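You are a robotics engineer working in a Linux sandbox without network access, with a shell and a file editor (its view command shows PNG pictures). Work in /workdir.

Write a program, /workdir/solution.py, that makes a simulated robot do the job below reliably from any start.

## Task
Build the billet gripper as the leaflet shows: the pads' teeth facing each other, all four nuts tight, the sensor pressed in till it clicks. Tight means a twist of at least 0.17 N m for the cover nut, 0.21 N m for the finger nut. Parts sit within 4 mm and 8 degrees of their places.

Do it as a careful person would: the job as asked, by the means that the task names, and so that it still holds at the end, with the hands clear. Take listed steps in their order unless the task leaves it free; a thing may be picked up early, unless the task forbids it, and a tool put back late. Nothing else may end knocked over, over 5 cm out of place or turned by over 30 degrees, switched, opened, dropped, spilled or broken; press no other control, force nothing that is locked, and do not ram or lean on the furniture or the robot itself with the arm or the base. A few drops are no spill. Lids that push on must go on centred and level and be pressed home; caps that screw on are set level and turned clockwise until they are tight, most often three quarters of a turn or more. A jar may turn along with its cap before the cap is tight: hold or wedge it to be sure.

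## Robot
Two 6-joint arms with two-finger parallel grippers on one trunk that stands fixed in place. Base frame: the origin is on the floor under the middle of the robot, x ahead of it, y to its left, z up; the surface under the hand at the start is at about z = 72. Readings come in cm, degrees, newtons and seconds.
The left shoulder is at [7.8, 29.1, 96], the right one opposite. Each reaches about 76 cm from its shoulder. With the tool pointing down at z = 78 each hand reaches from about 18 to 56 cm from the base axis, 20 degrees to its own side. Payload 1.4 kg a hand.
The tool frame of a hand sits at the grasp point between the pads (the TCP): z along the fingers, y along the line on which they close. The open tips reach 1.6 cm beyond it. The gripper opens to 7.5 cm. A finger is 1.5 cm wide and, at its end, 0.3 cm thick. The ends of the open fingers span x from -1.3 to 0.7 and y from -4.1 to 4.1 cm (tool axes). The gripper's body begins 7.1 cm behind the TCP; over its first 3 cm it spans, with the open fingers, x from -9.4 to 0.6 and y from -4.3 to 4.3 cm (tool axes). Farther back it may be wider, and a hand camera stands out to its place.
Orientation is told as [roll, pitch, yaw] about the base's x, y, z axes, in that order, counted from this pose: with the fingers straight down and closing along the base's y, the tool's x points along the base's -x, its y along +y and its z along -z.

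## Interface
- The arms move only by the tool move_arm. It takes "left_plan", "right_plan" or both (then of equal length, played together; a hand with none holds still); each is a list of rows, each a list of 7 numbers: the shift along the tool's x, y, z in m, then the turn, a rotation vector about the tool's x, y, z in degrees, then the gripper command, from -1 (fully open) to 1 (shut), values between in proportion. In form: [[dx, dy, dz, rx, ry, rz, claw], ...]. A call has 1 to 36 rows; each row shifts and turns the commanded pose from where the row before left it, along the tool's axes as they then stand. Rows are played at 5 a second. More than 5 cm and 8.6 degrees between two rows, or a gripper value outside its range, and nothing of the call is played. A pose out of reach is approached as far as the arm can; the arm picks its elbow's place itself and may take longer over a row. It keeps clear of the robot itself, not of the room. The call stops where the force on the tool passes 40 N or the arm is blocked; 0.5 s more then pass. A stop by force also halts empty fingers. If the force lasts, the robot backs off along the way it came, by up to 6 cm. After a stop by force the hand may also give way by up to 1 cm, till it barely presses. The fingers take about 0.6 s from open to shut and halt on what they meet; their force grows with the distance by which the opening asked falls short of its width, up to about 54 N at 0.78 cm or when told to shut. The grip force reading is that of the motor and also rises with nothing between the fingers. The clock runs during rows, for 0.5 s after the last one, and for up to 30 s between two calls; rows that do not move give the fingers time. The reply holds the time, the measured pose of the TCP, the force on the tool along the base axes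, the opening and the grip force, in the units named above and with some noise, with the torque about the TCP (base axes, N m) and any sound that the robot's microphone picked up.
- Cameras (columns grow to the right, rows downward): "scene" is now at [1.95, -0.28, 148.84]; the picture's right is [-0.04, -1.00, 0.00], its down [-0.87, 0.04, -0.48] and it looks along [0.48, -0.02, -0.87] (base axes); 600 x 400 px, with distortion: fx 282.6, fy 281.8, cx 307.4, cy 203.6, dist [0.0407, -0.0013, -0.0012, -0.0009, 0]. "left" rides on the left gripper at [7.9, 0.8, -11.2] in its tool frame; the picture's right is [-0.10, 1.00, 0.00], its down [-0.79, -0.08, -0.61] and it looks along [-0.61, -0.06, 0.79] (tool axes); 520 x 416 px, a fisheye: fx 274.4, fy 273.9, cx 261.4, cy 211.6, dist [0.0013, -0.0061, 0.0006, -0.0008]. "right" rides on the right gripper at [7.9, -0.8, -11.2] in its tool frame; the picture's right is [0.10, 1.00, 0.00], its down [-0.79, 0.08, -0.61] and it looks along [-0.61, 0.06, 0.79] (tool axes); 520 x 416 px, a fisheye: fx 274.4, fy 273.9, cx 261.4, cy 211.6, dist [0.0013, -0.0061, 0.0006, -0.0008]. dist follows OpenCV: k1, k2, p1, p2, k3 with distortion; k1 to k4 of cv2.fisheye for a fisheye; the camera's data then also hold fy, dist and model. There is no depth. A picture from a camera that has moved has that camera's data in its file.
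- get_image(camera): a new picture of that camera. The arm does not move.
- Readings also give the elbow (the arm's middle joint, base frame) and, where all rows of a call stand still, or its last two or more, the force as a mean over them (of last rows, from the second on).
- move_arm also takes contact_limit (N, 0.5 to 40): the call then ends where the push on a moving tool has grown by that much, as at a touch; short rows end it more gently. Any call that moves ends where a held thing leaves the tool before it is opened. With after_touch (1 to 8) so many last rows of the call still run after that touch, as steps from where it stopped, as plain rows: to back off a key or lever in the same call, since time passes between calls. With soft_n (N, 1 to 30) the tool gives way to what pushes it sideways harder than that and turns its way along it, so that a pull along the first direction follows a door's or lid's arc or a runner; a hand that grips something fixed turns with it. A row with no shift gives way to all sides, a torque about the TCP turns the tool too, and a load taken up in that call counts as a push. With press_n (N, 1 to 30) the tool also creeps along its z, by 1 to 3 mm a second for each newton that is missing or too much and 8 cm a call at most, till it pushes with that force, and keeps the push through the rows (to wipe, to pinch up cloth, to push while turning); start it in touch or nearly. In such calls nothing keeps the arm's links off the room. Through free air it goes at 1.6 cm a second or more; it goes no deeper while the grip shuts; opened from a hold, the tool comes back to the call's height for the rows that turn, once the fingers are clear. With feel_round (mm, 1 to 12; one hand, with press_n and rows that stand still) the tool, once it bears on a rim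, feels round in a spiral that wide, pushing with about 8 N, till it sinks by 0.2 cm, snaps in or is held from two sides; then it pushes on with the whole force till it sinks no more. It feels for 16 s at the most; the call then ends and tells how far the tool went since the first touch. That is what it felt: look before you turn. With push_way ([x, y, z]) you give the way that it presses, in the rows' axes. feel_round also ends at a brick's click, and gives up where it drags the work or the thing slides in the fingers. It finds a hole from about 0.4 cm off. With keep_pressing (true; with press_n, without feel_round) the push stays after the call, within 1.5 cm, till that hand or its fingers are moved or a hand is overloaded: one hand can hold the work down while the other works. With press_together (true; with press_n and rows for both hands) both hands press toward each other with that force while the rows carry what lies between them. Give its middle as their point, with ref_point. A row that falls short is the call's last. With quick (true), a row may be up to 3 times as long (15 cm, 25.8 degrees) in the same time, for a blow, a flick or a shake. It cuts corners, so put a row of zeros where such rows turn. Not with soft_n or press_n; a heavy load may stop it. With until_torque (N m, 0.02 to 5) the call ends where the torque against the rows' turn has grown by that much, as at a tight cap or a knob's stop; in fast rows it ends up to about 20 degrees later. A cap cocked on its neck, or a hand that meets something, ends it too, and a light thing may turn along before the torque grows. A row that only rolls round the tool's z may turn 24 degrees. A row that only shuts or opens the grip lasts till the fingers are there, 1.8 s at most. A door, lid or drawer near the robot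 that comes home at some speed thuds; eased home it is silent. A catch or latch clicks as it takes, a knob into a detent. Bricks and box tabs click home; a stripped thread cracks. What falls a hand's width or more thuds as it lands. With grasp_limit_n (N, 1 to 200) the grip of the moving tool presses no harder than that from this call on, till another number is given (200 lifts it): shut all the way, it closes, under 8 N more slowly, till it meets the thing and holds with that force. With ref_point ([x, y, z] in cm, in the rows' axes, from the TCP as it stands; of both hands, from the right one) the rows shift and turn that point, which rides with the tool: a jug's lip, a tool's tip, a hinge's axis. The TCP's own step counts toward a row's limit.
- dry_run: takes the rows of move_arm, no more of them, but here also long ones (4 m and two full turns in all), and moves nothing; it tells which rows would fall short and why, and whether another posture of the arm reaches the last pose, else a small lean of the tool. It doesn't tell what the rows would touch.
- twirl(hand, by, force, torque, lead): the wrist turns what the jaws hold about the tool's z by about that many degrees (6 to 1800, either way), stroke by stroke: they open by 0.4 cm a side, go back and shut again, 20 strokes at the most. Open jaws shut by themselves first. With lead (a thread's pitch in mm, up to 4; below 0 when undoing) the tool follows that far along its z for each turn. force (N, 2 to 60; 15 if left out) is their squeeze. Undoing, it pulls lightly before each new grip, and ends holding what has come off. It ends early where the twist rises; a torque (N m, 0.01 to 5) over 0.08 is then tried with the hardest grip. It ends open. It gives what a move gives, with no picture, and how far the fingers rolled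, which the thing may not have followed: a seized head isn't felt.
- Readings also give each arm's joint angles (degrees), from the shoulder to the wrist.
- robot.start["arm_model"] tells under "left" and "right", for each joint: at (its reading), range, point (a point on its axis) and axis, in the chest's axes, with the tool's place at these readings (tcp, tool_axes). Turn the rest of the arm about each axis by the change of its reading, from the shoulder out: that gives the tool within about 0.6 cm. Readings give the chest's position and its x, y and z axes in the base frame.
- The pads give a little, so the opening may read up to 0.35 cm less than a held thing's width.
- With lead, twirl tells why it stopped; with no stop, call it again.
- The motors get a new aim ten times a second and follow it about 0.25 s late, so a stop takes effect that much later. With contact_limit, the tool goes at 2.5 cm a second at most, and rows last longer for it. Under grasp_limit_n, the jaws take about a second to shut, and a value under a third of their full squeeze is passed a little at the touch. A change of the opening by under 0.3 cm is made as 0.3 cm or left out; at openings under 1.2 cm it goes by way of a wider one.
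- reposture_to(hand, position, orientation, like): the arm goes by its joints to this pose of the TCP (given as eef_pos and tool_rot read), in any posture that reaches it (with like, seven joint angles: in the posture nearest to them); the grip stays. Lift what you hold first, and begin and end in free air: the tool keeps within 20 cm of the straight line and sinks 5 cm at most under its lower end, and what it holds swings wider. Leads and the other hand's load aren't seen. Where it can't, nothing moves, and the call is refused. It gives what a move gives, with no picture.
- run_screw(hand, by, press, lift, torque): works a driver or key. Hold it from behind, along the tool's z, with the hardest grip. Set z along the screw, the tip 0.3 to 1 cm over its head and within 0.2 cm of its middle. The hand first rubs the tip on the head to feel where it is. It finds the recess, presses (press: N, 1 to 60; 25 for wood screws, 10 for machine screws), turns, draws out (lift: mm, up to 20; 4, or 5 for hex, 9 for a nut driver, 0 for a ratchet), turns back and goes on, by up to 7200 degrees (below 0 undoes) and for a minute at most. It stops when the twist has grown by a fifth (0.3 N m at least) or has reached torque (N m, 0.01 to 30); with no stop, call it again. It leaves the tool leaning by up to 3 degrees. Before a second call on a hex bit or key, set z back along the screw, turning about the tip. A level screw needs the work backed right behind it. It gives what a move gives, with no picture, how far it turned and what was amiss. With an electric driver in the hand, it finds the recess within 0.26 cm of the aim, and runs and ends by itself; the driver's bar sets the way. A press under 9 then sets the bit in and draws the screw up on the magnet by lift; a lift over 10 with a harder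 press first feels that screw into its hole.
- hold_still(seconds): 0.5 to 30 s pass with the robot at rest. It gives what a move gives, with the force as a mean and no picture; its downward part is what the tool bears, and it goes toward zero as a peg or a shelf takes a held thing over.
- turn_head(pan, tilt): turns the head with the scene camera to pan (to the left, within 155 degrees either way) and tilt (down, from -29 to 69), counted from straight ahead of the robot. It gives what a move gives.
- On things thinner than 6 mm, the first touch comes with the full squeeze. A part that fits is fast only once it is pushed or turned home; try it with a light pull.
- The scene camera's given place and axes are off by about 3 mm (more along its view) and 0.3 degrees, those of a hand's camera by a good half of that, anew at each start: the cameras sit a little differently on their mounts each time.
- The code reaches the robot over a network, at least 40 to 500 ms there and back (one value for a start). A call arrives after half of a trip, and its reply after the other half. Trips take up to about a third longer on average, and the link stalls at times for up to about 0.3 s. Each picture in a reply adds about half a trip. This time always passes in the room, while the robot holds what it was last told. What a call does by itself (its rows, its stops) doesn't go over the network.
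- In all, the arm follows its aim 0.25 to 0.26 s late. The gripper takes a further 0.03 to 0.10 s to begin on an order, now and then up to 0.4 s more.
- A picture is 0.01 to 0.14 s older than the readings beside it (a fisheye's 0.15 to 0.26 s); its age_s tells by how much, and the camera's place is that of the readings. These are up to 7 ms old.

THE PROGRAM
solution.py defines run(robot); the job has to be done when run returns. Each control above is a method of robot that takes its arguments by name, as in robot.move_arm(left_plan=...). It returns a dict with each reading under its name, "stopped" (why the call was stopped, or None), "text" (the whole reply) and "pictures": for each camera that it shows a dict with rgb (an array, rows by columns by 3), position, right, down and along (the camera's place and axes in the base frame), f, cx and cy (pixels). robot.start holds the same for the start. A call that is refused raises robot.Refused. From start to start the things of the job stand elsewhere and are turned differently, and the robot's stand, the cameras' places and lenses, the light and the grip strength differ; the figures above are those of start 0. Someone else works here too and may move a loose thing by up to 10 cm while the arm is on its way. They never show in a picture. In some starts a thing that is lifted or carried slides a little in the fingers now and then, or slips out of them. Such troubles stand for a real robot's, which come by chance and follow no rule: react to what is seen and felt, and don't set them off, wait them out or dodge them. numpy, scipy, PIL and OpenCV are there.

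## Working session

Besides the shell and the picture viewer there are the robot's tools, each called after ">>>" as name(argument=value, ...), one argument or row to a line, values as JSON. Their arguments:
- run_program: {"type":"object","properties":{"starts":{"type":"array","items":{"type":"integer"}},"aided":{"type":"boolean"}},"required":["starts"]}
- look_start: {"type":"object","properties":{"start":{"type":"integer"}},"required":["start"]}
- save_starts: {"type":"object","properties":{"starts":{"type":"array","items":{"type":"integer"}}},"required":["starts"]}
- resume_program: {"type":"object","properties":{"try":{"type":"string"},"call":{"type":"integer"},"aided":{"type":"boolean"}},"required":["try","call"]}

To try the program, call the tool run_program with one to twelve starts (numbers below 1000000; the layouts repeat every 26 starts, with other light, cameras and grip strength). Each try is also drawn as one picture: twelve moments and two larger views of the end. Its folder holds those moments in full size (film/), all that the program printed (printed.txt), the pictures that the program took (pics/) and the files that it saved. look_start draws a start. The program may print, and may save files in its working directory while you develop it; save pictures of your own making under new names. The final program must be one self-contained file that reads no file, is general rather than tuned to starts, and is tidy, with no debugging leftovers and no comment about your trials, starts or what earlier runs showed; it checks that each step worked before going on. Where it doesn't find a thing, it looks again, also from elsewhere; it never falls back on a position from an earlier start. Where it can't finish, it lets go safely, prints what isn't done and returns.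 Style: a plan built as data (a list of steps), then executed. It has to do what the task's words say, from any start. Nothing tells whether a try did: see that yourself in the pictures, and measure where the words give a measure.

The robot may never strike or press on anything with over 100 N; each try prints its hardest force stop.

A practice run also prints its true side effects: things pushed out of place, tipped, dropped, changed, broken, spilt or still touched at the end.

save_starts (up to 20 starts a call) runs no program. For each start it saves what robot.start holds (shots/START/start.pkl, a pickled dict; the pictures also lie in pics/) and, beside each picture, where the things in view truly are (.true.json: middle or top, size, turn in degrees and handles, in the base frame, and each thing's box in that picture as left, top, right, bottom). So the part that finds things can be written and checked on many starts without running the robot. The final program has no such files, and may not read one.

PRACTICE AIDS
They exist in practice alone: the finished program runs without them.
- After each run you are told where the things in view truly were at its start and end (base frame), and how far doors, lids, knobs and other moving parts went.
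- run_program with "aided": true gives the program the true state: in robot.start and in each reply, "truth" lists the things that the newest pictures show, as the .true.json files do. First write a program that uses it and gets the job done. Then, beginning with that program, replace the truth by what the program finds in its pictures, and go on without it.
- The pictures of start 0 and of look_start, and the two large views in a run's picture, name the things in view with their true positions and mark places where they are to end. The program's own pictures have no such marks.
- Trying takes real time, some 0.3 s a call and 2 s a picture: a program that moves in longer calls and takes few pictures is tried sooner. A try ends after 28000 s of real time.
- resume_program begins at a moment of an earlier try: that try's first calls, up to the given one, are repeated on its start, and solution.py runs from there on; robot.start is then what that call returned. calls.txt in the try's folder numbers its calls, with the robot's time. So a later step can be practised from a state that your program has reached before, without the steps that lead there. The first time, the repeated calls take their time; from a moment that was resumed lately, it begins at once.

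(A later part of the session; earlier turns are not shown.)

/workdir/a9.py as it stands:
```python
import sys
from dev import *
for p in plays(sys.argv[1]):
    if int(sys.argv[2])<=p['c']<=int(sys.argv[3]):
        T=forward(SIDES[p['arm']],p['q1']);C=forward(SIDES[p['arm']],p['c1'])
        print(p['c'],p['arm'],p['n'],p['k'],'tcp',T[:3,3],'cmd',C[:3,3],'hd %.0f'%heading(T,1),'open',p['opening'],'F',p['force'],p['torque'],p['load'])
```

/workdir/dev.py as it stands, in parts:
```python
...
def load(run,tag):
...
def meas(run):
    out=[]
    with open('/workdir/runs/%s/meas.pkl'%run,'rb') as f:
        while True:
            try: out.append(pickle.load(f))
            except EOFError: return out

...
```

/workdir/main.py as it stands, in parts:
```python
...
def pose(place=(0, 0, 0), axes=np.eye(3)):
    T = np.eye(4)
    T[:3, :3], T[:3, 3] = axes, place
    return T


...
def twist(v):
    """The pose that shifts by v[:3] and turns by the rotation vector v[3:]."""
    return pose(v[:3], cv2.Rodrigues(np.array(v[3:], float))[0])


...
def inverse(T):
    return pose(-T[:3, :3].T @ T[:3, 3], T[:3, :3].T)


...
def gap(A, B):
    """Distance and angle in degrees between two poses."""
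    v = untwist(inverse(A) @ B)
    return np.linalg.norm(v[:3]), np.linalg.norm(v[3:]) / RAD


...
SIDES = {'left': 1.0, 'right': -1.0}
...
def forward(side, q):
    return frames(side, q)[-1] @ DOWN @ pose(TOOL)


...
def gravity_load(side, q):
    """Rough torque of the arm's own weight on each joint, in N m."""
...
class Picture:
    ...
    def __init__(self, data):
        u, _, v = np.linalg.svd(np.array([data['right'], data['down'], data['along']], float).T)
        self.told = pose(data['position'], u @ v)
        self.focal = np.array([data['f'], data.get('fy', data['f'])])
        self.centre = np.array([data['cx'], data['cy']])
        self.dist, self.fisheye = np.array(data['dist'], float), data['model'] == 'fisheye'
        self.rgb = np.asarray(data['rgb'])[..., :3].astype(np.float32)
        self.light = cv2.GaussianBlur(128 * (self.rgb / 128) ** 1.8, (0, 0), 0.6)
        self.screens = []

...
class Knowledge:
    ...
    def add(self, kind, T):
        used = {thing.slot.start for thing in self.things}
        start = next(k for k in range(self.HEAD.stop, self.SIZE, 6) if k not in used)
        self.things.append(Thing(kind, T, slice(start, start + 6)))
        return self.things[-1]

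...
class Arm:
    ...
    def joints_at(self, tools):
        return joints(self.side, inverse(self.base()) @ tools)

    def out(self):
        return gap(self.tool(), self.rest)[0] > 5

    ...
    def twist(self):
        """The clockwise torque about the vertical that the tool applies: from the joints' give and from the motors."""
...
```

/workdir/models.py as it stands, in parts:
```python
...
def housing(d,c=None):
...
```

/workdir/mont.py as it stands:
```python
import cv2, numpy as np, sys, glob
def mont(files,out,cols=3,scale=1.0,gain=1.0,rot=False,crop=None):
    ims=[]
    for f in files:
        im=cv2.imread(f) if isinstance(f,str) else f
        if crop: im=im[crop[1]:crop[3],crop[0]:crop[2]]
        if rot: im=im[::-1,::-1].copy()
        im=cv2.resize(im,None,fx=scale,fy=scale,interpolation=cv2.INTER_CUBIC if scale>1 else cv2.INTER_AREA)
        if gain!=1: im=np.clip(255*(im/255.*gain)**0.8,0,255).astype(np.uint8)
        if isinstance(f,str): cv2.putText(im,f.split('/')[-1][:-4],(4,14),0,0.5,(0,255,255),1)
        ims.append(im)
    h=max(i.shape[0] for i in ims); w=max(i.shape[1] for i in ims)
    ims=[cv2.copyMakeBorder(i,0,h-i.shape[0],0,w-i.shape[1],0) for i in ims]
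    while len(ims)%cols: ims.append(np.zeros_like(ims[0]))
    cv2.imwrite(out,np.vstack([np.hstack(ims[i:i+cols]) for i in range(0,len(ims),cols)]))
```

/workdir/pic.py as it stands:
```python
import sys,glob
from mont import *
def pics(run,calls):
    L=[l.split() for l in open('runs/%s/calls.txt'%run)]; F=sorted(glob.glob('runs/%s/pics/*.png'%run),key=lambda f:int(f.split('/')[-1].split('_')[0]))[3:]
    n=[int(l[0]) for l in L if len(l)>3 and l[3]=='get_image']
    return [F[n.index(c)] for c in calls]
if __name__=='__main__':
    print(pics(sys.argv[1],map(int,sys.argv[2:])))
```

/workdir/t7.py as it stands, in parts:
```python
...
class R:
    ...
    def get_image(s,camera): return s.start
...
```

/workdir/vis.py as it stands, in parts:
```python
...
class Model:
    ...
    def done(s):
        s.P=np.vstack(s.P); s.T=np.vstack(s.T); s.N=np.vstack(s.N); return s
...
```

```bash
cd /workdir; cat > a17.py <<'E'
from dev import *
import json,glob
from pic import pics
for run in sys.argv[1:]:
    L=[l.split() for l in open('runs/%s/calls.txt'%run)]; F=sorted(glob.glob('runs/%s/pics/*.png'%run),key=lambda f:int(f.split('/')[-1].split('_')[0]))[3:]
    n=[int(l[0]) for l in L if len(l)>3 and l[3]=='get_image']; done=set(); out=[]
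    for m in meas(run):
        if m['c'] in done: continue
        done.add(m['c']); d=json.load(open(F[n.index(m['c'])][:-3]+'json'))
        u,_,v=np.linalg.svd(np.array([d['right'],d['down'],d['along']]).T); told=pose(d['position'],u@v)
        g=gap(forward(SIDES[m['arm']],m['q'])@m['mount'],told); out.append(g)
        if g[0]>0.1 or g[1]>.2 or (run=='053_start15' and m['c'] in(49,53)): print(run,m['c'],np.round(g,2),(m['cmd']-m['q']).round(2),d.get('age_s'))
    print(run,len(out),np.percentile(out,[50,90,99],axis=0).T)
E
python a17.py 053_start15 053_start18 053_start22 053_start6 053_start24; python a9.py 053_start15 44 54 | cut -c1-250
```

```text
053_start15 21 [0.14 0.11] [ 0.09  0.43  0.53 -0.55  0.34 -0.15] 0.25
053_start15 23 [0.1  0.11] [-0.24  0.6   1.03 -0.82 -0.32  0.31] 0.245
053_start15 33 [0.13 0.15] [-0.16 -0.79  0.57 -0.64 -0.29 -0.2 ] 0.187
053_start15 35 [0.14 0.09] [-0.16  0.77 -0.53  0.37 -0.61 -0.68] 0.204
053_start15 37 [0.14 0.19] [-0.28  1.31 -1.69  1.27 -0.57 -0.63] 0.183
053_start15 39 [0.12 0.14] [ 0.64 -1.04  1.21 -0.75  0.8   0.63] 0.188
053_start15 49 [0.21 0.47] [ 0.33 -0.56 -1.49  0.66 -0.47  0.63] 0.232
053_start15 53 [0.03 0.09] [ 0.32  0.17 -1.95  0.89 -0.44  0.74] 0.256
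053_start15 142 [0.11 0.17] [ 0.18  0.69  1.02 -0.79  0.63  0.17] 0.211
053_start15 146 [0.1  0.11] [ 0.14  0.7   0.91 -0.65  0.53  0.06] 0.202
053_start15 185 [0.12 0.13] [-0.03  0.15  0.37 -4.37 -0.07 -0.25] 0.201
053_start15 219 [0.11 0.07] [ 0.39  0.8  -0.18 -0.16  0.45  0.58] 0.196
053_start15 223 [0.1  0.06] [ 0.36  0.8  -0.23 -0.1   0.43  0.56] 0.187
053_start15 303 [0.1  0.06] [-0.14  0.92  0.57 -0.81 -0.16 -0.38] 0.188
053_start15 307 [0.1  0.07] [-0.14  0.92  0.49 -0.73 -0.15 -0.38] 0.2
053_start15 339 [0.11 0.1 ] [ 0.11 -1.16 -0.34  0.47 -0.07  0.02] 0.24
053_start15 408 [0.11 0.15] [-0.49  1.46 -1.47  0.53 -0.93  0.17] 0.25
053_start15 83 [[0.06 0.11 0.15]
 [0.1  0.15 0.24]]
053_start18 33 [0.11 0.05] [ 0.07  1.93 -1.43  0.7   0.47  0.14] 0.223
053_start18 35 [0.12 0.11] [-0.18 -0.91  0.62 -0.85 -0.36 -0.61] 0.208
053_start18 37 [0.1  0.13] [-0.15 -0.72  0.43 -0.45 -0.25 -0.44] 0.206
053_start18 39 [0.15 0.15] [-0.16  1.22 -0.93  0.48 -0.61 -0.48] 0.223
053_start18 118 [0.11 0.1 ] [ 0.24  0.74 -0.48 -0.85 -0.07  0.07] 0.234
053_start18 143 [0.14 0.11] [ 0.16  0.72  0.49 -0.87  0.22  0.04] 0.218
053_start18 145 [0.14 0.1 ] [ 0.19  0.62  0.17 -0.29 -0.32  0.06] 0.228
053_start18 150 [0.12 0.03] [-0.03 -1.79 -0.95 -1.57  0.73 -0.09] 0.233
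053_start18 156 [0.11 0.04] [ 0.23  0.05 -0.93 -2.09  0.79 -0.01] 0.213
053_start18 160 [0.12 0.05] [ 0.12 -0.04 -0.9  -2.56  0.29 -0.41] 0.205
053_start18 161 [0.12 0.13] [-0.09 -1.11  0.58 -0.8  -0.51  0.16] 0.192
053_start18 176 [0.13 0.12] [-0.14  1.   -0.26  0.24 -0.15  0.07] 0.21
053_start18 178 [0.14 0.09] [ 0.04  0.54  0.35 -0.46  0.41  0.09] 0.206
053_start18 180 [0.16 0.11] [ 0.11  0.6   0.27 -0.42  0.74 -0.23] 0.222
053_start18 185 [0.16 0.08] [-0.08 -1.52 -0.99 -0.24  1.03 -0.26] 0.217
053_start18 187 [0.11 0.06] [ 0.06 -0.04 -0.31 -2.25  0.24 -0.39] 0.217
053_start18 201 [0.11 0.09] [ 0.03 -0.2  -0.21 -2.36  0.01 -0.31] 0.229
053_start18 218 [0.11 0.1 ] [ 0.02 -1.   -0.98  0.88  0.04  0.05] 0.223
053_start18 239 [0.1  0.13] [ 0.29  0.56  0.6  -0.53 -0.14 -0.04] 0.23
053_start18 243 [0.12 0.07] [ 0.27  0.61  0.47 -0.4  -0.22 -0.15] 0.229
053_start18 272 [0.1 0.1] [ 0.11 -0.9   0.27  0.26  0.14  0.11] 0.228
053_start18 282 [0.14 0.11] [ 0.21  0.49  0.36 -1.19 -0.43 -0.32] 0.235
053_start18 482 [0.1 0.1] [ 0.07 -0.93 -1.26  0.96  0.04  0.03] 0.18
053_start18 488 [0.14 0.11] [ 0.    1.01  0.67 -0.66 -0.5   0.13] 0.209
053_start18 495 [0.17 0.14] [ 0.03 -1.85  0.92 -0.53  0.03  0.17] 0.226
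053_start18 497 [0.1  0.11] [ 0.46 -1.34  0.52 -0.9   0.08  0.75] 0.215
053_start18 501 [0.11 0.09] [ 0.4  -1.27  0.44 -0.88  0.03  0.72] 0.231
053_start18 505 [0.13 0.07] [ 0.32  0.52  0.82 -1.26 -0.4   0.67] 0.225
053_start18 506 [0.11 0.09] [-0.05  0.87 -0.03  0.01 -0.36  0.04] 0.182
053_start18 527 [0.11 0.08] [-0.03 -1.02 -0.81  0.6   0.06  0.11] 0.211
053_start18 529 [0.16 0.16] [-0.22  0.9   1.13 -1.   -0.34 -0.33] 0.235
053_start18 685 [0.13 0.07] [-0.08 -1.23 -0.87  0.71  0.07  0.08] 0.226
053_start18 693 [0.14 0.1 ] [-0.25  0.77  0.15 -0.39  0.16 -0.35] 0.177
053_start18 698 [0.12 0.15] [-0.09 -1.04 -0.84  0.52 -0.16 -0.34] 0.178
053_start18 705 [0.15 0.19] [ 0.15 -1.53  1.33 -1.05 -0.77  0.07] 0.22
053_start18 709 [0.15 0.2 ] [ 0.14 -1.5   1.28 -1.04 -0.77  0.06] 0.219
053_start18 719 [0.15 0.12] [ 0.13 -1.32  1.   -0.84 -0.7  -0.  ] 0.208
053_start18 792 [0.12 0.11] [ 0.07  0.47  0.51 -0.26 -0.38  0.39] 0.205
053_start18 793 [0.12 0.11] [ 0.07  0.47  0.51 -0.26 -0.38  0.39] 0.227
053_start18 797 [0.12 0.1 ] [ 0.14 -1.65 -0.14 -0.04 -0.1   0.04] 0.217
053_start18 838 [0.14 0.11] [ 0.11  1.04 -0.05  0.21 -0.16 -0.09] 0.218
053_start18 842 [0.16 0.16] [ 0.08  0.91  0.01  0.17 -0.21 -0.17] 0.233
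053_start18 870 [0.11 0.12] [ 0.05 -0.88 -0.86  0.81  0.01 -0.  ] 0.176
053_start18 1036 [0.1  0.04] [-0.04  0.44  0.24 -0.12  0.11  0.08] 0.224
053_start18 1037 [0.1  0.04] [-0.04  0.44  0.24 -0.12  0.11  0.08] 0.236
053_start18 1050 [0.11 0.11] [ 0.45  0.07 -0.08 -0.55 -0.32 -0.17] 0.218
053_start18 1284 [0.19 0.1 ] [ 0.23  0.63 -0.83 -0.62 -0.14 -0.09] 0.23
053_start18 1295 [0.12 0.12] [ 0.17  0.76  0.08 -0.47 -0.39  0.11] 0.17
053_start18 1307 [0.1  0.11] [ 0.1  -1.34 -1.01  0.37 -0.06  0.25] 0.194
053_start18 1314 [0.11 0.13] [ 0.23  0.65 -0.05 -0.3   0.04  0.28] 0.21
053_start18 1318 [0.11 0.1 ] [ 0.22  0.65 -0.09 -0.24  0.04  0.27] 0.215
053_start18 1390 [0.15 0.1 ] [-0.14  0.64  0.34 -0.51  0.09  0.04] 0.206
053_start18 1399 [0.12 0.05] [-0.16  0.7   0.33 -0.28 -0.54  0.17] 0.222
053_start18 1402 [0.15 0.06] [-0.11 -1.26  0.33 -0.37 -0.42  0.48] 0.226
053_start18 1407 [0.11 0.12] [ 0.08 -1.41  0.24  0.21 -0.03 -0.01] 0.217
053_start18 1410 [0.12 0.08] [ 0.17  0.69  0.13 -0.47  0.23 -0.13] 0.23
053_start18 1415 [0.2  0.35] [-0.11 -1.14  0.36 -0.58 -0.26 -0.16] 0.17
053_start18 1418 [0.15 0.04] [ 0.28  0.79 -0.89 -0.66  0.51  0.09] 0.208
053_start18 1419 [0.11 0.14] [-0.09 -0.84  0.09 -0.15 -0.22 -0.25] 0.175
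053_start18 1428 [0.11 0.06] [-0.02 -1.06  0.4   0.33  0.01  0.  ] 0.232
053_start18 173 [[0.09 0.14 0.17]
 [0.09 0.14 0.19]]
053_start22 19 [0.09 0.23] [-0.13  0.64 -0.76  0.34 -0.56 -0.26] 0.206
053_start22 21 [0.11 0.19] [-0.03  0.53 -0.62  0.32  0.27 -0.09] 0.19
053_start22 23 [0.12 0.19] [ 0.29 -1.07  0.41 -0.29  0.8  -0.39] 0.193
053_start22 30 [0.1  0.05] [ 0.01  0.59  0.48 -0.47  0.16  0.09] 0.258
053_start22 34 [0.12 0.05] [ 0.2  -0.92  0.33 -0.18 -0.09 -0.01] 0.255
053_start22 38 [0.12 0.1 ] [ 0.22 -1.02 -0.43  0.14  0.22  0.19] 0.232
053_start22 40 [0.17 0.14] [-0.01 -0.63  2.4  -1.39 -0.91  0.65] 0.252
053_start22 42 [0.2  0.15] [ 0.08 -0.52 -0.62  0.29 -0.66 -0.08] 0.236
053_start22 61 [0.13 0.07] [ 0.    0.65  0.09 -0.21 -0.16 -0.15] 0.241
053_start22 65 [0.13 0.08] [-0.01  0.65  0.01 -0.12 -0.17 -0.16] 0.231
053_start22 112 [0.14 0.1 ] [ 0.15  0.73  0.76 -0.73  0.42  0.22] 0.231
053_start22 116 [0.14 0.08] [ 0.14  0.69  0.79 -0.84  0.4   0.2 ] 0.234
053_start22 131 [0.16 0.18] [-0.02  0.78  0.15 -0.33  0.42 -0.1 ] 0.255
053_start22 133 [0.19 0.15] [-0.22  0.36  0.54 -0.75 -0.17 -0.04] 0.249
053_start22 135 [0.19 0.13] [-0.26  0.44  0.35 -0.49  0.47  0.24] 0.262
053_start22 141 [0.17 0.14] [-0.38 -0.96 -0.86  0.41 -0.87 -0.46] 0.233
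053_start22 148 [0.09 0.26] [ 0.09  0.54  0.69 -0.76 -0.53  0.18] 0.19
053_start22 152 [0.08 0.21] [ 0.05  0.55  0.68 -0.79 -0.63  0.19] 0.18
053_start22 192 [0.11 0.06] [ 0.12 -1.82 -1.46  0.47 -0.07  0.14] 0.199
053_start22 195 [0.13 0.21] [ 0.32 -0.15  0.46 -1.05 -0.61 -0.24] 0.2
053_start22 216 [0.1  0.23] [ 0.28 -0.31  0.53 -1.14 -0.65 -0.31] 0.207
053_start22 223 [0.1  0.23] [ 0.3  -0.02 -0.79 -0.32 -1.03 -0.4 ] 0.201
053_start22 236 [0.12 0.27] [-0.13  0.67  0.11 -1.59  0.75 -0.3 ] 0.201
053_start22 247 [0.12 0.27] [-0.12 -1.35 -0.3   0.18 -0.05  0.06] 0.195
053_start22 253 [0.09 0.21] [-0.02  0.35  0.44 -0.23 -0.59 -0.14] 0.212
053_start22 260 [0.07 0.23] [-0.09 -1.1  -0.51  0.35 -0.01  0.01] 0.203
053_start22 267 [0.17 0.18] [ 0.01 -0.76  0.72 -0.42 -0.15 -0.32] 0.254
053_start22 271 [0.19 0.18] [ 0.   -0.73  0.67 -0.4  -0.15 -0.33] 0.261
053_start22 292 [0.13 0.25] [ 0.02 -1.24  0.16 -0.36 -0.04 -0.13] 0.189
053_start22 359 [0.1  0.24] [-0.06 -1.06 -0.61  0.28 -0.03 -0.08] 0.201
053_start22 375 [0.12 0.14] [ 0.1  -1.37  0.47 -0.58 -0.32 -0.58] 0.233
053_start22 385 [0.12 0.14] [ 0.06 -1.28  0.35 -0.55 -0.3  -0.53] 0.25
053_start22 389 [0.12 0.11] [-0.17  0.41  0.26 -0.55 -0.41 -0.25] 0.24
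053_start22 527 [0.04 0.2 ] [ 0.28  0.57  0.67 -0.5   0.13  0.37] 0.194
053_start22 550 [0.09 0.22] [ 0.26  0.76  0.24 -0.17 -0.3  -0.18] 0.212
053_start22 559 [0.08 0.23] [-0.03 -1.16 -0.35  0.16  0.08  0.07] 0.196
053_start22 566 [0.16 0.12] [-0.11  0.55  0.38 -0.08 -0.31  0.1 ] 0.241
053_start22 570 [0.16 0.14] [-0.11  0.54  0.29  0.02 -0.31  0.1 ] 0.251
053_start22 583 [0.14 0.11] [-0.12  0.47  0.13  0.04 -0.34  0.06] 0.235
053_start22 613 [0.11 0.24] [ 0.08  0.46  0.06  0.   -0.13  0.06] 0.194
053_start22 641 [0.17 0.14] [-0.13  0.46  0.97 -0.95 -0.59 -0.32] 0.246
053_start22 645 [0.18 0.08] [-0.13  0.4   1.06 -1.15 -0.58 -0.21] 0.246
053_start22 661 [0.08 0.21] [-0.1   0.68  0.51 -0.39 -0.29 -0.16] 0.197
053_start22 663 [0.07 0.22] [ 0.08  0.6   0.34 -0.39  0.44  0.43] 0.18
053_start22 669 [0.07 0.21] [-0.07 -1.37 -0.76  0.25 -0.07 -0.07] 0.184
053_start22 676 [0.18 0.11] [ 0.05  0.64  0.19 -0.14 -0.41 -0.2 ] 0.248
053_start22 680 [0.19 0.1 ] [ 0.04  0.66  0.09 -0.05 -0.41 -0.21] 0.259
053_start22 704 [0.12 0.27] [ 0.03 -1.21  0.17 -0.26 -0.04 -0.  ] 0.21
053_start22 768 [0.12 0.2 ] [-0.03 -1.01 -0.88  0.47 -0.    0.05] 0.192
053_start22 770 [0.1  0.17] [-0.06  1.22 -0.11 -0.24  0.52  0.61] 0.209
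053_start22 772 [0.1  0.21] [-0.03  0.8   0.35 -0.56  0.27  0.45] 0.192
053_start22 774 [0.08 0.24] [-0.12  0.72  0.24 -0.4   0.33  0.36] 0.182
053_start22 779 [0.09 0.23] [-0.11 -1.46 -1.04 -0.01 -0.04  0.01] 0.186
053_start22 786 [0.14 0.17] [ 0.2   0.65  0.69 -0.92 -0.16 -0.1 ] 0.231
053_start22 790 [0.16 0.09] [ 0.14  0.65  0.65 -0.89 -0.32 -0.18] 0.254
053_start22 815 [0.1  0.28] [ 0.02 -1.43  0.67 -0.57 -0.06  0.05] 0.195
053_start22 899 [0.11 0.18] [ 0.04 -1.1  -0.57  0.2   0.01  0.11] 0.195
053_start22 901 [0.1  0.29] [-0.05  1.15  0.14 -0.5  -0.01  0.17] 0.192
053_start22 903 [0.12 0.26] [-0.16  1.16  0.38 -0.72 -0.21  0.04] 0.189
053_start22 905 [0.1  0.25] [-0.2   0.98  0.03 -0.44  0.22 -0.04] 0.196
053_start22 911 [0.11 0.26] [-0.01 -1.83 -0.29 -0.58 -0.06  0.07] 0.2
053_start22 918 [0.18 0.14] [ 0.06  0.67  0.59 -0.54 -0.5  -0.02] 0.257
053_start22 922 [0.17 0.17] [ 0.07  0.61  0.63 -0.64 -0.44  0.06] 0.261
053_start22 960 [0.15 0.28] [ 0.06  0.81  0.42 -0.11  0.68  0.11] 0.193
053_start22 983 [0.13 0.12] [-0.04  0.81  0.56 -0.43 -0.23  0.19] 0.242
053_start22 985 [0.15 0.08] [-0.17  1.13 -0.25  0.2  -0.49 -0.4 ] 0.252
053_start22 991 [0.16 0.1 ] [-0.14  0.75 -0.26  0.54 -0.28  0.19] 0.236
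053_start22 998 [0.14 0.09] [-0.   -1.12  0.07  0.24 -0.12  0.05] 0.236
053_start22 1001 [0.12 0.05] [-0.09  0.56  0.54 -0.68  0.15 -0.24] 0.247
053_start22 1005 [0.18 0.13] [-0.12  0.44  0.42 -0.45  0.12 -0.21] 0.241
053_start22 1006 [0.14 0.25] [ 0.53  1.15 -0.01 -0.36 -0.49  0.49] 0.2
053_start22 1009 [0.13 0.05] [-0.18  0.61 -0.1  -0.77  0.23 -0.43] 0.254
053_start22 1010 [0.14 0.27] [ 0.52  1.07  0.06 -0.46 -0.49  0.55] 0.21
053_start22 1028 [0.11 0.04] [-0.17 -1.17  0.41  0.54  0.05  0.  ] 0.255
053_start22 165 [[0.07 0.16 0.19]
 [0.13 0.23 0.28]]
053_start6 23 [0.12 0.1 ] [ 0.46  1.06 -0.93  0.97  0.51 -0.35] 0.2
053_start6 65 [0.12 0.08] [-0.13 -0.92  0.65 -0.46 -0.23 -0.11] 0.226
053_start6 67 [0.11 0.1 ] [-0.11  0.88 -0.71  0.56 -0.3  -0.2 ] 0.239
053_start6 69 [0.2  0.03] [ 0.12  0.18 -0.56  0.22 -0.49 -0.23] 0.23
053_start6 71 [0.26 0.04] [ 0.51 -0.65 -0.24  0.05  0.49 -0.2 ] 0.236
053_start6 115 [0.11 0.08] [-0.08  0.49  1.83 -1.44 -0.55 -0.28] 0.181
053_start6 116 [0.11 0.07] [-0.08  0.49  1.83 -1.44 -0.55 -0.28] 0.192
053_start6 133 [0.11 0.06] [-0.05 -0.9   0.1  -1.04 -1.64  0.47] 0.194
053_start6 203 [0.15 0.07] [ 0.26  0.72  0.7  -0.78  0.26  0.37] 0.213
053_start6 207 [0.11 0.09] [ 0.28  0.54  0.76 -0.72  0.36  0.41] 0.244
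053_start6 340 [0.2  0.07] [ 0.05 -1.    0.4  -0.28 -0.13 -0.37] 0.219
053_start6 344 [0.2  0.07] [ 0.05 -0.96  0.39 -0.3  -0.13 -0.38] 0.231
053_start6 367 [0.11 0.11] [-0.02 -0.82 -0.76  0.57 -0.03 -0.09] 0.175
053_start6 369 [0.13 0.14] [-0.12 -1.01  0.67 -0.55  0.5   0.32] 0.176
053_start6 448 [0.17 0.07] [ 0.13  0.32 -0.79  0.31 -0.58 -0.6 ] 0.234
053_start6 452 [0.15 0.05] [ 0.11  0.32 -0.75  0.35 -0.51 -0.55] 0.237
053_start6 456 [0.12 0.08] [-0.08  0.89 -0.16 -0.59 -0.73 -0.27] 0.234
053_start6 614 [0.14 0.03] [-0.06  0.85  0.19 -0.18 -0.17  0.01] 0.218
053_start6 618 [0.13 0.05] [-0.06  0.86  0.12 -0.1  -0.16  0.02] 0.239
053_start6 629 [0.13 0.09] [-0.07  0.75  0.07 -0.19 -0.13  0.07] 0.219
053_start6 647 [0.12 0.06] [ 0.19  0.39  0.43 -0.74 -0.24  0.09] 0.192
053_start6 654 [0.13 0.06] [ 0.01 -1.05 -0.77  0.59 -0.04  0.08] 0.184
053_start6 662 [0.15 0.09] [ 0.04  0.48  0.85 -0.75 -0.25  0.02] 0.234
053_start6 666 [0.17 0.03] [ 0.02  0.55  0.69 -0.56 -0.3  -0.12] 0.214
053_start6 698 [0.12 0.05] [ 0.18  0.52  0.7  -0.55 -0.17 -0.2 ] 0.238
053_start6 812 [0.13 0.07] [ 0.24  0.8   0.5  -0.57  0.26 -0.  ] 0.219
053_start6 816 [0.14 0.08] [ 0.22  0.82  0.43 -0.5   0.24 -0.03] 0.224
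053_start6 838 [0.14 0.09] [ 0.02 -0.46  0.18  0.12 -0.   -0.07] 0.194
053_start6 918 [0.1 0.1] [ 0.02  0.8  -0.82  0.77 -0.05  0.01] 0.188
053_start6 933 [0.19 0.06] [ 0.38  0.75 -0.08 -0.43  0.1   0.01] 0.228
053_start6 946 [0.12 0.04] [ 0.3   1.06 -0.24 -0.07 -0.32 -0.23] 0.177
053_start6 963 [0.14 0.05] [ 0.35  0.82  0.11 -0.12  0.2   0.03] 0.239
053_start6 967 [0.14 0.09] [ 0.32  0.8   0.12 -0.21  0.14  0.05] 0.226
053_start6 1036 [0.14 0.04] [ 0.35  0.42  0.55 -0.04  0.33 -0.05] 0.236
053_start6 1040 [0.16 0.08] [ 0.31  0.4   0.58 -0.14  0.27 -0.05] 0.227
053_start6 174 [[0.06 0.13 0.2 ]
 [0.06 0.1  0.14]]
053_start24 31 [0.19 0.1 ] [-0.24 -0.65  0.91 -0.91 -0.34 -0.28] 0.205
053_start24 35 [0.17 0.09] [-0.05 -0.07  1.54 -1.72 -0.15 -0.2 ] 0.212
053_start24 37 [0.2  0.09] [-0.33 -0.93  0.45 -0.18 -0.54 -0.75] 0.205
053_start24 39 [0.29 0.14] [ 0.22  0.94 -0.44  0.16  0.67 -0.58] 0.195
053_start24 42 [0.17 0.12] [ 0.42  0.64 -0.42  0.52 -0.08  0.51] 0.205
053_start24 106 [0.13 0.08] [ 0.03  0.34  0.62 -0.31  0.07 -0.02] 0.21
053_start24 110 [0.11 0.1 ] [ 0.04  0.31  0.67 -0.43  0.08 -0.02] 0.182
053_start24 150 [0.16 0.12] [0.21 0.62 0.03 0.02 0.04 0.25] 0.182
053_start24 154 [0.15 0.1 ] [ 0.18  0.59  0.09 -0.1  -0.01  0.26] 0.204
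053_start24 173 [0.15 0.16] [ 0.36  0.6   0.16 -0.16  0.4   0.36] 0.195
053_start24 175 [0.19 0.18] [-0.08  0.46  0.57 -0.36 -0.33 -0.34] 0.194
053_start24 176 [0.19 0.18] [-0.08  0.46  0.57 -0.36 -0.33 -0.34] 0.183
053_start24 183 [0.23 0.17] [ 0.11 -1.74 -0.82 -0.51 -0.48  0.08] 0.205
053_start24 185 [0.2  0.12] [ 0.    0.15 -0.55 -0.69 -0.81 -0.15] 0.182
053_start24 189 [0.19 0.1 ] [-0.    0.01 -0.37 -0.88 -0.83 -0.1 ] 0.207
053_start24 193 [0.18 0.13] [ 0.33 -0.08 -0.96 -0.59 -0.32 -0.44] 0.209
053_start24 207 [0.17 0.14] [-0.04 -0.92 -0.75  0.45  0.11  0.03] 0.2
053_start24 227 [0.1  0.17] [-0.09 -0.21  0.81 -1.55 -0.8  -0.11] 0.227
053_start24 228 [0.11 0.08] [ 0.08  0.33  0.2  -0.14  0.18  0.06] 0.212
053_start24 265 [0.2  0.13] [-0.21 -0.86  0.17 -0.34 -0.07 -0.46] 0.209
053_start24 269 [0.2  0.12] [-0.2  -0.85  0.16 -0.35 -0.06 -0.44] 0.198
053_start24 288 [0.1  0.22] [ 0.02 -1.43  0.3  -0.11  0.08 -0.07] 0.243
053_start24 362 [0.11 0.1 ] [-0.46  0.84 -0.08 -0.48  0.09 -0.29] 0.198
053_start24 364 [0.17 0.08] [-0.27  2.43 -2.94  1.28 -0.09  0.05] 0.203
053_start24 368 [0.18 0.15] [-0.28  1.71 -3.08  1.62  0.38 -0.07] 0.213
053_start24 375 [0.2  0.14] [-0.1  -0.68 -1.8   1.42 -0.05 -0.11] 0.181
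053_start24 377 [0.16 0.11] [-0.05 -0.86  0.08 -1.    0.3   0.18] 0.213
053_start24 381 [0.14 0.1 ] [-0.1  -0.8   0.   -0.98  0.27  0.15] 0.19
053_start24 385 [0.15 0.11] [-0.45  0.93 -0.38 -0.62 -0.48 -0.19] 0.196
053_start24 409 [0.22 0.15] [-0.28 -0.57 -0.39 -0.   -0.26 -0.19] 0.19
053_start24 523 [0.18 0.12] [ 0.38  0.35  0.94 -1.13 -0.3   0.29] 0.195
053_start24 527 [0.18 0.12] [ 0.36  0.31  1.   -1.24 -0.36  0.31] 0.19
053_start24 564 [0.17 0.09] [ 0.27  0.57  0.19 -0.34 -0.22  0.36] 0.18
053_start24 568 [0.18 0.11] [ 0.28  0.53  0.21 -0.42 -0.13  0.44] 0.209
053_start24 605 [0.19 0.08] [ 0.02  0.68  0.78 -1.01  0.06  0.28] 0.199
053_start24 609 [0.2  0.11] [ 0.04  0.64  0.77 -1.04  0.16  0.33] 0.187
053_start24 726 [0.12 0.1 ] [ 0.21  0.36  0.68 -0.63  0.08  0.  ] 0.204
053_start24 728 [0.12 0.03] [-0.07  0.8  -0.03 -0.27  0.32  0.05] 0.19
053_start24 733 [0.15 0.08] [-0.05 -0.16  0.02  0.08  0.25 -0.05] 0.208
053_start24 740 [0.14 0.05] [-0.07 -0.73 -0.6   0.41  0.06  0.03] 0.183
053_start24 750 [0.15 0.11] [ 0.09 -0.86  1.27 -1.55 -0.33 -0.09] 0.2
053_start24 773 [0.18 0.12] [-0.16  0.06  0.59 -0.53 -0.46 -0.41] 0.208
053_start24 887 [0.16 0.14] [-0.09 -0.9  -0.88  0.79 -0.23 -0.19] 0.212
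053_start24 931 [0.12 0.09] [-0.1   0.4   0.53 -0.44 -0.09 -0.12] 0.184
053_start24 932 [0.11 0.09] [-0.1   0.4   0.53 -0.44 -0.09 -0.12] 0.21
053_start24 939 [0.12 0.04] [-0.02 -1.04 -1.03  0.83 -0.01  0.03] 0.206
053_start24 984 [0.11 0.1 ] [ 0.18  0.61  0.45 -0.6   0.23  0.25] 0.185
053_start24 993 [0.13 0.09] [-0.28  0.66  0.23 -0.5  -0.68  0.15] 0.208
053_start24 995 [0.12 0.11] [-0.24  0.56 -0.04 -0.07 -0.52  0.14] 0.182
053_start24 1002 [0.13 0.1 ] [-0.03 -1.16  0.08  0.73 -0.03  0.06] 0.184
053_start24 1005 [0.11 0.07] [ 0.11  0.72 -0.11 -0.44  0.35 -0.02] 0.212
053_start24 1009 [0.12 0.04] [ 0.08  0.68 -0.18 -0.35  0.32  0.01] 0.189
053_start24 1013 [0.11 0.07] [ 0.01  0.61 -0.38 -0.72  0.51 -0.28] 0.191
053_start24 1027 [0.12 0.06] [-0.14 -0.86 -0.28  0.36 -0.11 -0.08] 0.187
053_start24 1046 [0.12 0.14] [ 0.08 -1.   -0.84  0.59  0.1   0.05] 0.187
053_start24 172 [[0.06 0.18 0.22]
 [0.1  0.17 0.19]]
44 left 2 {'pace': 1.0, 'wait': 2} tcp [54.58 13.05 83.68] cmd [54.37 13.25 82.8 ] hd 47 open 7.5 F [-0.1, -0.3, 0.8] [0.01, 0.05, 0.03] None
46 left 3 {'pace': 1.0, 'wait': 2} tcp [58.53  8.86 75.5 ] cmd [58.05  9.06 74.44] hd 86 open 4.8 F [0.4, -0.1, 0.5] [0.01, 0.05, -0.04] None
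48 left 2 {'pace': 1.0, 'wait': 2} tcp [48.65  9.15 87.76] cmd [48.89  8.51 88.88] hd 86 open 7.5 F [-4.7, 3.0, -3.4] [0.02, -0.06, -0.01] None
50 left 2 {'pace': 1.0, 'wait': 2} tcp [59.07  8.53 76.3 ] cmd [58.64  8.66 75.15] hd 87 open 4.8 F [-0.1, -0.3, 0.9] [0.0, 0.05, -0.03] None
52 left 2 {'pace': 1.0, 'wait': 2} tcp [48.65  9.14 88.13] cmd [48.91  8.5  88.88] hd 86 open 7.5 F [-3.4, 2.2, -2.5] [0.01, -0.06, -0.03] None
54 left 4 {'pace': 1.0, 'wait': 2} tcp [48.91  9.03 88.12] cmd [48.83  8.84 87.77] hd 87 open 7.5 F [-4.6, 2.5, -0.9] [0.01, -0.06, -0.03] None
```

```bash
cd /workdir; cat > solution.py <<'E'
import numpy as np, cv2, time
def run(robot):
    print(robot.start['left_joint angles'],robot.start['left_force'])
    ims=[]
    for k in range(5):
        r=robot.get_image(camera='left'); p=r['pictures']['left']; ims.append(np.asarray(p['rgb'])[200:400,100:420].mean(2))
        print(r['time'],p.get('age_s'),r['left_joint angles'],np.round(cv2.phaseCorrelate(ims[0],ims[-1])[0],2))
        time.sleep(0.15)
E
```

```text
(no output)
```

>>> resume_program(
  try="053_start15",
  call=52,
  aided=true,
)

```text
start 15: the program crashed; ended at 117 s after 1 calls; force stops 0; side effects: none; picture: runs/054_start15/film.png
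truly, at the start (base frame, cm): wedge piston middle [31.2, 31.7, 75.4], turned -16.0 degrees; cover plate middle [35.9, 50.2, 72.5], turned 168.0 degrees; jaw slider middle [74.9, -5.6, 74.8], turned -64.0 degrees; gripper finger middle [33.2, 12.2, 72.8], turned -52.0 degrees; toothed pad middle [54.1, 31.7, 72.8], turned 121.0 degrees; jaw slider middle [56.6, -4.8, 74.8], turned 82.0 degrees; gripper finger middle [52.7, 45.3, 72.8], turned -179.0 degrees; toothed pad middle [33.6, -7.7, 72.8], turned 27.0 degrees; cover nut middle [47.0, -13.7, 72.7], turned -18.0 degrees; finger nut middle [58.4, 8.2, 72.7], turned 38.0 degrees; cover nut middle [63.1, 14.0, 72.7], turned 20.0 degrees; finger nut middle [30.1, -24.1, 72.7], turned 115.0 degrees; jaw sensor middle [48.9, -4.4, 72.8], turned -100.0 degrees; short billet middle [39.8, -42.5, 73.6], turned -87.0 degrees; short billet middle [39.8, -51.0, 73.6], turned -94.0 degrees; short billet middle [52.8, -42.5, 73.6], turned 88.0 degrees
truly, at the end (base frame, cm): wedge piston middle [31.2, 31.7, 75.4], turned -16.0 degrees; cover plate middle [35.9, 50.2, 72.5], turned 168.0 degrees; jaw slider middle [74.9, -5.6, 74.8], turned -64.0 degrees; gripper finger middle [33.2, 12.2, 72.8], turned -52.0 degrees; toothed pad middle [54.1, 31.7, 72.8], turned 121.0 degrees; jaw slider middle [56.6, -4.8, 74.8], turned 82.0 degrees; gripper finger middle [52.7, 45.3, 72.8], turned -179.0 degrees; toothed pad middle [33.6, -7.7, 72.8], turned 27.0 degrees; cover nut middle [47.0, -13.7, 72.7], turned -18.0 degrees; finger nut middle [58.4, 8.2, 72.7], turned 38.0 degrees; cover nut middle [63.1, 14.0, 72.7], turned 20.0 degrees; finger nut middle [30.1, -24.1, 72.7], turned 115.0 degrees; jaw sensor middle [48.9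, -4.4, 72.8], turned -100.0 degrees; short billet middle [39.8, -51.0, 73.6], turned -94.0 degrees; short billet middle [39.8, -42.5, 73.6], turned -87.0 degrees; leaflet middle [78.8, 23.6, 85.3], turned -93.0 degrees
[27.0, 44.6, 0.0, 64.4, 57.2, 98.5, 22.1] [-3.5, 3.1, -2.1]
Traceback (most recent call last):
  File "solution.py", line 7, in run
    print(r['time'],p.get('age_s'),r['left_joint angles'],np.round(cv2.phaseCorrelate(ims[0],ims[-1])[0],2))
          ~^^^^^^^^
KeyError: 'time'
```

```bash
cd /workdir; sed -i "s/print(r\['time'\],p.get('age_s'),r\['left_joint angles'\],/print(p.get('age_s'),p['position'],/" solution.py; cat solution.py
```

```text
import numpy as np, cv2, time
def run(robot):
    print(robot.start['left_joint angles'],robot.start['left_force'])
    ims=[]
    for k in range(5):
        r=robot.get_image(camera='left'); p=r['pictures']['left']; ims.append(np.asarray(p['rgb'])[200:400,100:420].mean(2))
        print(p.get('age_s'),p['position'],np.round(cv2.phaseCorrelate(ims[0],ims[-1])[0],2))
        time.sleep(0.15)
```

>>> resume_program(
  try="053_start15",
  call=52,
  aided=true,
)

```text
start 15: the program ran to its end; ended at 118 s after 5 calls; force stops 0; side effects: none; picture: runs/055_start15/film.png
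truly, at the start (base frame, cm): wedge piston middle [31.2, 31.7, 75.4], turned -16.0 degrees; cover plate middle [35.9, 50.2, 72.5], turned 168.0 degrees; jaw slider middle [74.9, -5.6, 74.8], turned -64.0 degrees; gripper finger middle [33.2, 12.2, 72.8], turned -52.0 degrees; toothed pad middle [54.1, 31.7, 72.8], turned 121.0 degrees; jaw slider middle [56.6, -4.8, 74.8], turned 82.0 degrees; gripper finger middle [52.7, 45.3, 72.8], turned -179.0 degrees; toothed pad middle [33.6, -7.7, 72.8], turned 27.0 degrees; cover nut middle [47.0, -13.7, 72.7], turned -18.0 degrees; finger nut middle [58.4, 8.2, 72.7], turned 38.0 degrees; cover nut middle [63.1, 14.0, 72.7], turned 20.0 degrees; finger nut middle [30.1, -24.1, 72.7], turned 115.0 degrees; jaw sensor middle [48.9, -4.4, 72.8], turned -100.0 degrees; short billet middle [39.8, -42.5, 73.6], turned -87.0 degrees; short billet middle [39.8, -51.0, 73.6], turned -94.0 degrees; short billet middle [52.8, -42.5, 73.6], turned 88.0 degrees
truly, at the end (base frame, cm): wedge piston middle [31.2, 31.7, 75.4], turned -16.0 degrees; cover plate middle [35.9, 50.2, 72.5], turned 168.0 degrees; jaw slider middle [74.9, -5.6, 74.8], turned -64.0 degrees; gripper finger middle [33.2, 12.2, 72.8], turned -52.0 degrees; toothed pad middle [54.1, 31.7, 72.8], turned 121.0 degrees; jaw slider middle [56.6, -4.8, 74.8], turned 82.0 degrees; gripper finger middle [52.7, 45.3, 72.8], turned -179.0 degrees; toothed pad middle [33.6, -7.7, 72.8], turned 27.0 degrees; cover nut middle [47.0, -13.7, 72.7], turned -18.0 degrees; finger nut middle [58.4, 8.2, 72.7], turned 38.0 degrees; cover nut middle [63.1, 14.0, 72.7], turned 20.0 degrees; finger nut middle [30.1, -24.1, 72.7], turned 115.0 degrees; jaw sensor middle [48.9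, -4.4, 72.8], turned -100.0 degrees; short billet middle [39.8, -51.0, 73.6], turned -94.0 degrees; short billet middle [39.8, -42.5, 73.6], turned -87.0 degrees; leaflet middle [78.8, 23.6, 85.3], turned -93.0 degrees
[27.0, 44.6, 0.0, 64.4, 57.2, 98.5, 22.1] [-3.5, 3.1, -2.1]
0.256 [38.05 10.15 96.79] [0. 0.]
0.234 [38.17 10.13 96.96] [ 0.03 -0.03]
0.235 [38.18 10.13 96.96] [ 0.05 -0.02]
0.249 [38.18 10.12 96.97] [ 0.08 -0.03]
0.237 [38.18 10.12 96.97] [ 0.09 -0.  ]
```

```bash
cd /workdir; cat > a18.py <<'E'
from dev import *
b=load('053_start15','1'); a=b.arms[0]; K=b.knowledge; Hh=b.housing.pose; e=K.errors[a.slot]
print(e.reshape(6,6))
for m in meas('053_start15'):
    if m['kind']=='housing' and m['arm']=='left' and m['c']<60 and m['quality']>.5:
        tool=Hh@inverse(m['T'])@inverse(a.mount@twist(e[K.MOUNT])); q=a.joints_at(tool); a.q,a.command=m['q'],m['cmd']
        print(m['c'],m['q'].round(0),'err',(q-m['q']-e[:6]),'pitch %.2f'%(q-m['q']-e[:6])[1:4].sum(),'load',gravity_load(1,m['q'])[1:5],'lag',(m['cmd']-m['q'])[1:5])
E
python a18.py
```

```text
[[ 0.46  0.21 -0.7  -3.72  0.69  3.63]
 [ 0.    0.03  0.02  0.31  0.36  0.1 ]
 [-0.15  0.    0.    0.   -0.01  0.  ]
 [ 0.05  0.   -0.03 -0.02  0.05 -0.03]
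 [ 0.03 -0.09  0.02  0.    0.   -0.  ]
 [-1.84  0.41 -0.07 -0.   -0.01  0.  ]]
13 [20. 34. 91. 35. 93.  9.] err [ 0.05  0.5  -0.36  0.51  0.03 -0.01] pitch 0.66 load [10.11  5.37  0.52 -0.02] lag [ 1.04 -0.17  0.13  0.44]
15 [ 43.  22. 123.  11. 132.  49.] err [-0.29  0.1   0.01  0.22 -0.31 -0.1 ] pitch 0.32 load [ 7.68  4.48  0.57 -0.32] lag [ 0.44  0.2  -0.06  0.48]
17 [ 16. -10. 158. -14.  86.  -6.] err [ 0.19  0.15  0.31 -0.03  0.19  0.12] pitch 0.43 load [3.33 4.76 1.08 0.02] lag [-0.21  0.34 -0.28 -0.31]
19 [-16.  20. 118.  30.  42. -72.] err [ 0.31  0.14  0.29 -0.14  0.17  0.32] pitch 0.28 load [7.49 4.56 0.28 0.38] lag [ 0.63 -0.38  0.34 -0.42]
21 [  18.   59.   44.   85.   80. -116.] err [-0.12  0.63 -0.38  0.28 -0.05 -0.05] pitch 0.53 load [12.23  5.   -0.2   0.09] lag [ 0.43  0.53 -0.55  0.34]
23 [ 4. 51. 68. 64. 70. 90.] err [ 0.21  0.53 -0.33  0.23  0.16  0.02] pitch 0.44 load [11.49  4.94 -0.08  0.18] lag [ 0.6   1.03 -0.82 -0.32]
25 [ 24.  65.  34.  88. 108. 101.] err [ 0.01 -0.18  1.29 -0.48 -0.06  0.18] pitch 0.63 load [12.62  4.98 -0.2  -0.16] lag [ 0.7   0.68 -0.46  0.3 ]
25 [ 24.  65.  34.  88. 108. 101.] err [ 0.02 -0.14  1.21 -0.43 -0.03  0.21] pitch 0.65 load [12.62  4.98 -0.2  -0.16] lag [ 0.7   0.68 -0.46  0.3 ]
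45 [ 19.  57.  51.  57.  82. -23.] err [ 0.02  0.16  0.5  -0.19  0.17  0.01] pitch 0.46 load [12.64  5.55  0.37  0.07] lag [ 0.49  1.03 -0.75 -0.13]
47 [ 24.  68.  52.  37. 101.  17.] err [-0.09  0.16  0.5   0.06  0.    0.01] pitch 0.72 load [13.41  5.61  0.61 -0.09] lag [ 0.92  0.39 -0.05  0.22]
49 [27. 45. 64. 57. 98. 22.] err [-0.23  0.58  1.14  0.23 -0.01 -0.13] pitch 1.95 load [11.5   5.52  0.35 -0.07] lag [-0.56 -1.49  0.66 -0.47]
49 [27. 45. 64. 57. 98. 22.] err [-0.28  0.57  1.15  0.24 -0.1  -0.2 ] pitch 1.95 load [11.5   5.52  0.35 -0.07] lag [-0.56 -1.49  0.66 -0.47]
51 [ 24.  67.  51.  36. 101.  18.] err [-0.04  0.24  0.31  0.23 -0.16 -0.07] pitch 0.77 load [13.43  5.67  0.64 -0.09] lag [ 1.3  -0.25  0.28 -0.05]
55 [27. 46. 63. 58. 98. 22.] err [-0.14  0.37  0.1  -0.    0.   -0.08] pitch 0.47 load [11.55  5.54  0.36 -0.07] lag [ 0.95 -0.94  0.72 -0.35]
```

```bash
cd /workdir; python - <<'E'
import cv2,glob,numpy as np
g=lambda f:cv2.imread(f).astype(np.float32).mean(2)[200:400,100:420]
o=g('runs/053_start15/pics/067_left.png')
for f in ['runs/053_start15/pics/062_left.png','runs/053_start15/pics/069_left.png']+sorted(glob.glob('runs/055_start15/pics/*left.png')): print(f,np.round(cv2.phaseCorrelate(o,g(f))[0],2))
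E
tail -7 runs/055_start15/calls.txt; cat runs/053_start15/pics/067_left.json | tr -d ' \n' | cut -c1-400
```

```text
runs/053_start15/pics/062_left.png [0.55 0.46]
runs/053_start15/pics/069_left.png [ 0.08 -0.1 ]
runs/055_start15/pics/069_left.png [-0.01  0.  ]
runs/055_start15/pics/070_left.png [ 0.01 -0.04]
runs/055_start15/pics/071_left.png [ 0.06 -0.03]
runs/055_start15/pics/072_left.png [ 0.09 -0.04]
runs/055_start15/pics/073_left.png [ 0.1 -0. ]
51 112.6 s get_image
52 117.0 s move_arm
53 117.0 s get_image
54 117.3 s get_image
55 117.7 s get_image
56 117.9 s get_image
57 118.2 s get_image
{"position":[38.06,10.16,96.82],"right":[0.155,0.9854,0.0694],"down":[0.5786,-0.1475,0.8022],"along":[0.8008,-0.0842,-0.593],"f":274.4,"cx":261.4,"cy":211.6,"fy":273.9,"dist":[0.0013,-0.0061,0.0006,-0.0008],"model":"fisheye","age_s":0.256}
```

```bash
cd /workdir; python - <<'E'
import cv2,glob,numpy as np
g=lambda f:cv2.imread(f).astype(np.float32).mean(2)
o=g('runs/053_start15/pics/067_left.png')[50:150,200:400]
for f in ['runs/053_start15/pics/062_left.png','runs/053_start15/pics/069_left.png']+sorted(glob.glob('runs/055_start15/pics/*left.png')): print(f,np.array(cv2.minMaxLoc(cv2.matchTemplate(g(f)[20:180,170:430],o,cv2.TM_CCOEFF_NORMED))[3])-30)
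E
```

```text
runs/053_start15/pics/062_left.png [ 1 -1]
runs/053_start15/pics/069_left.png [  7 -18]
runs/055_start15/pics/069_left.png [0 0]
runs/055_start15/pics/070_left.png [  5 -17]
runs/055_start15/pics/071_left.png [  6 -20]
runs/055_start15/pics/072_left.png [  6 -20]
runs/055_start15/pics/073_left.png [  6 -20]
```

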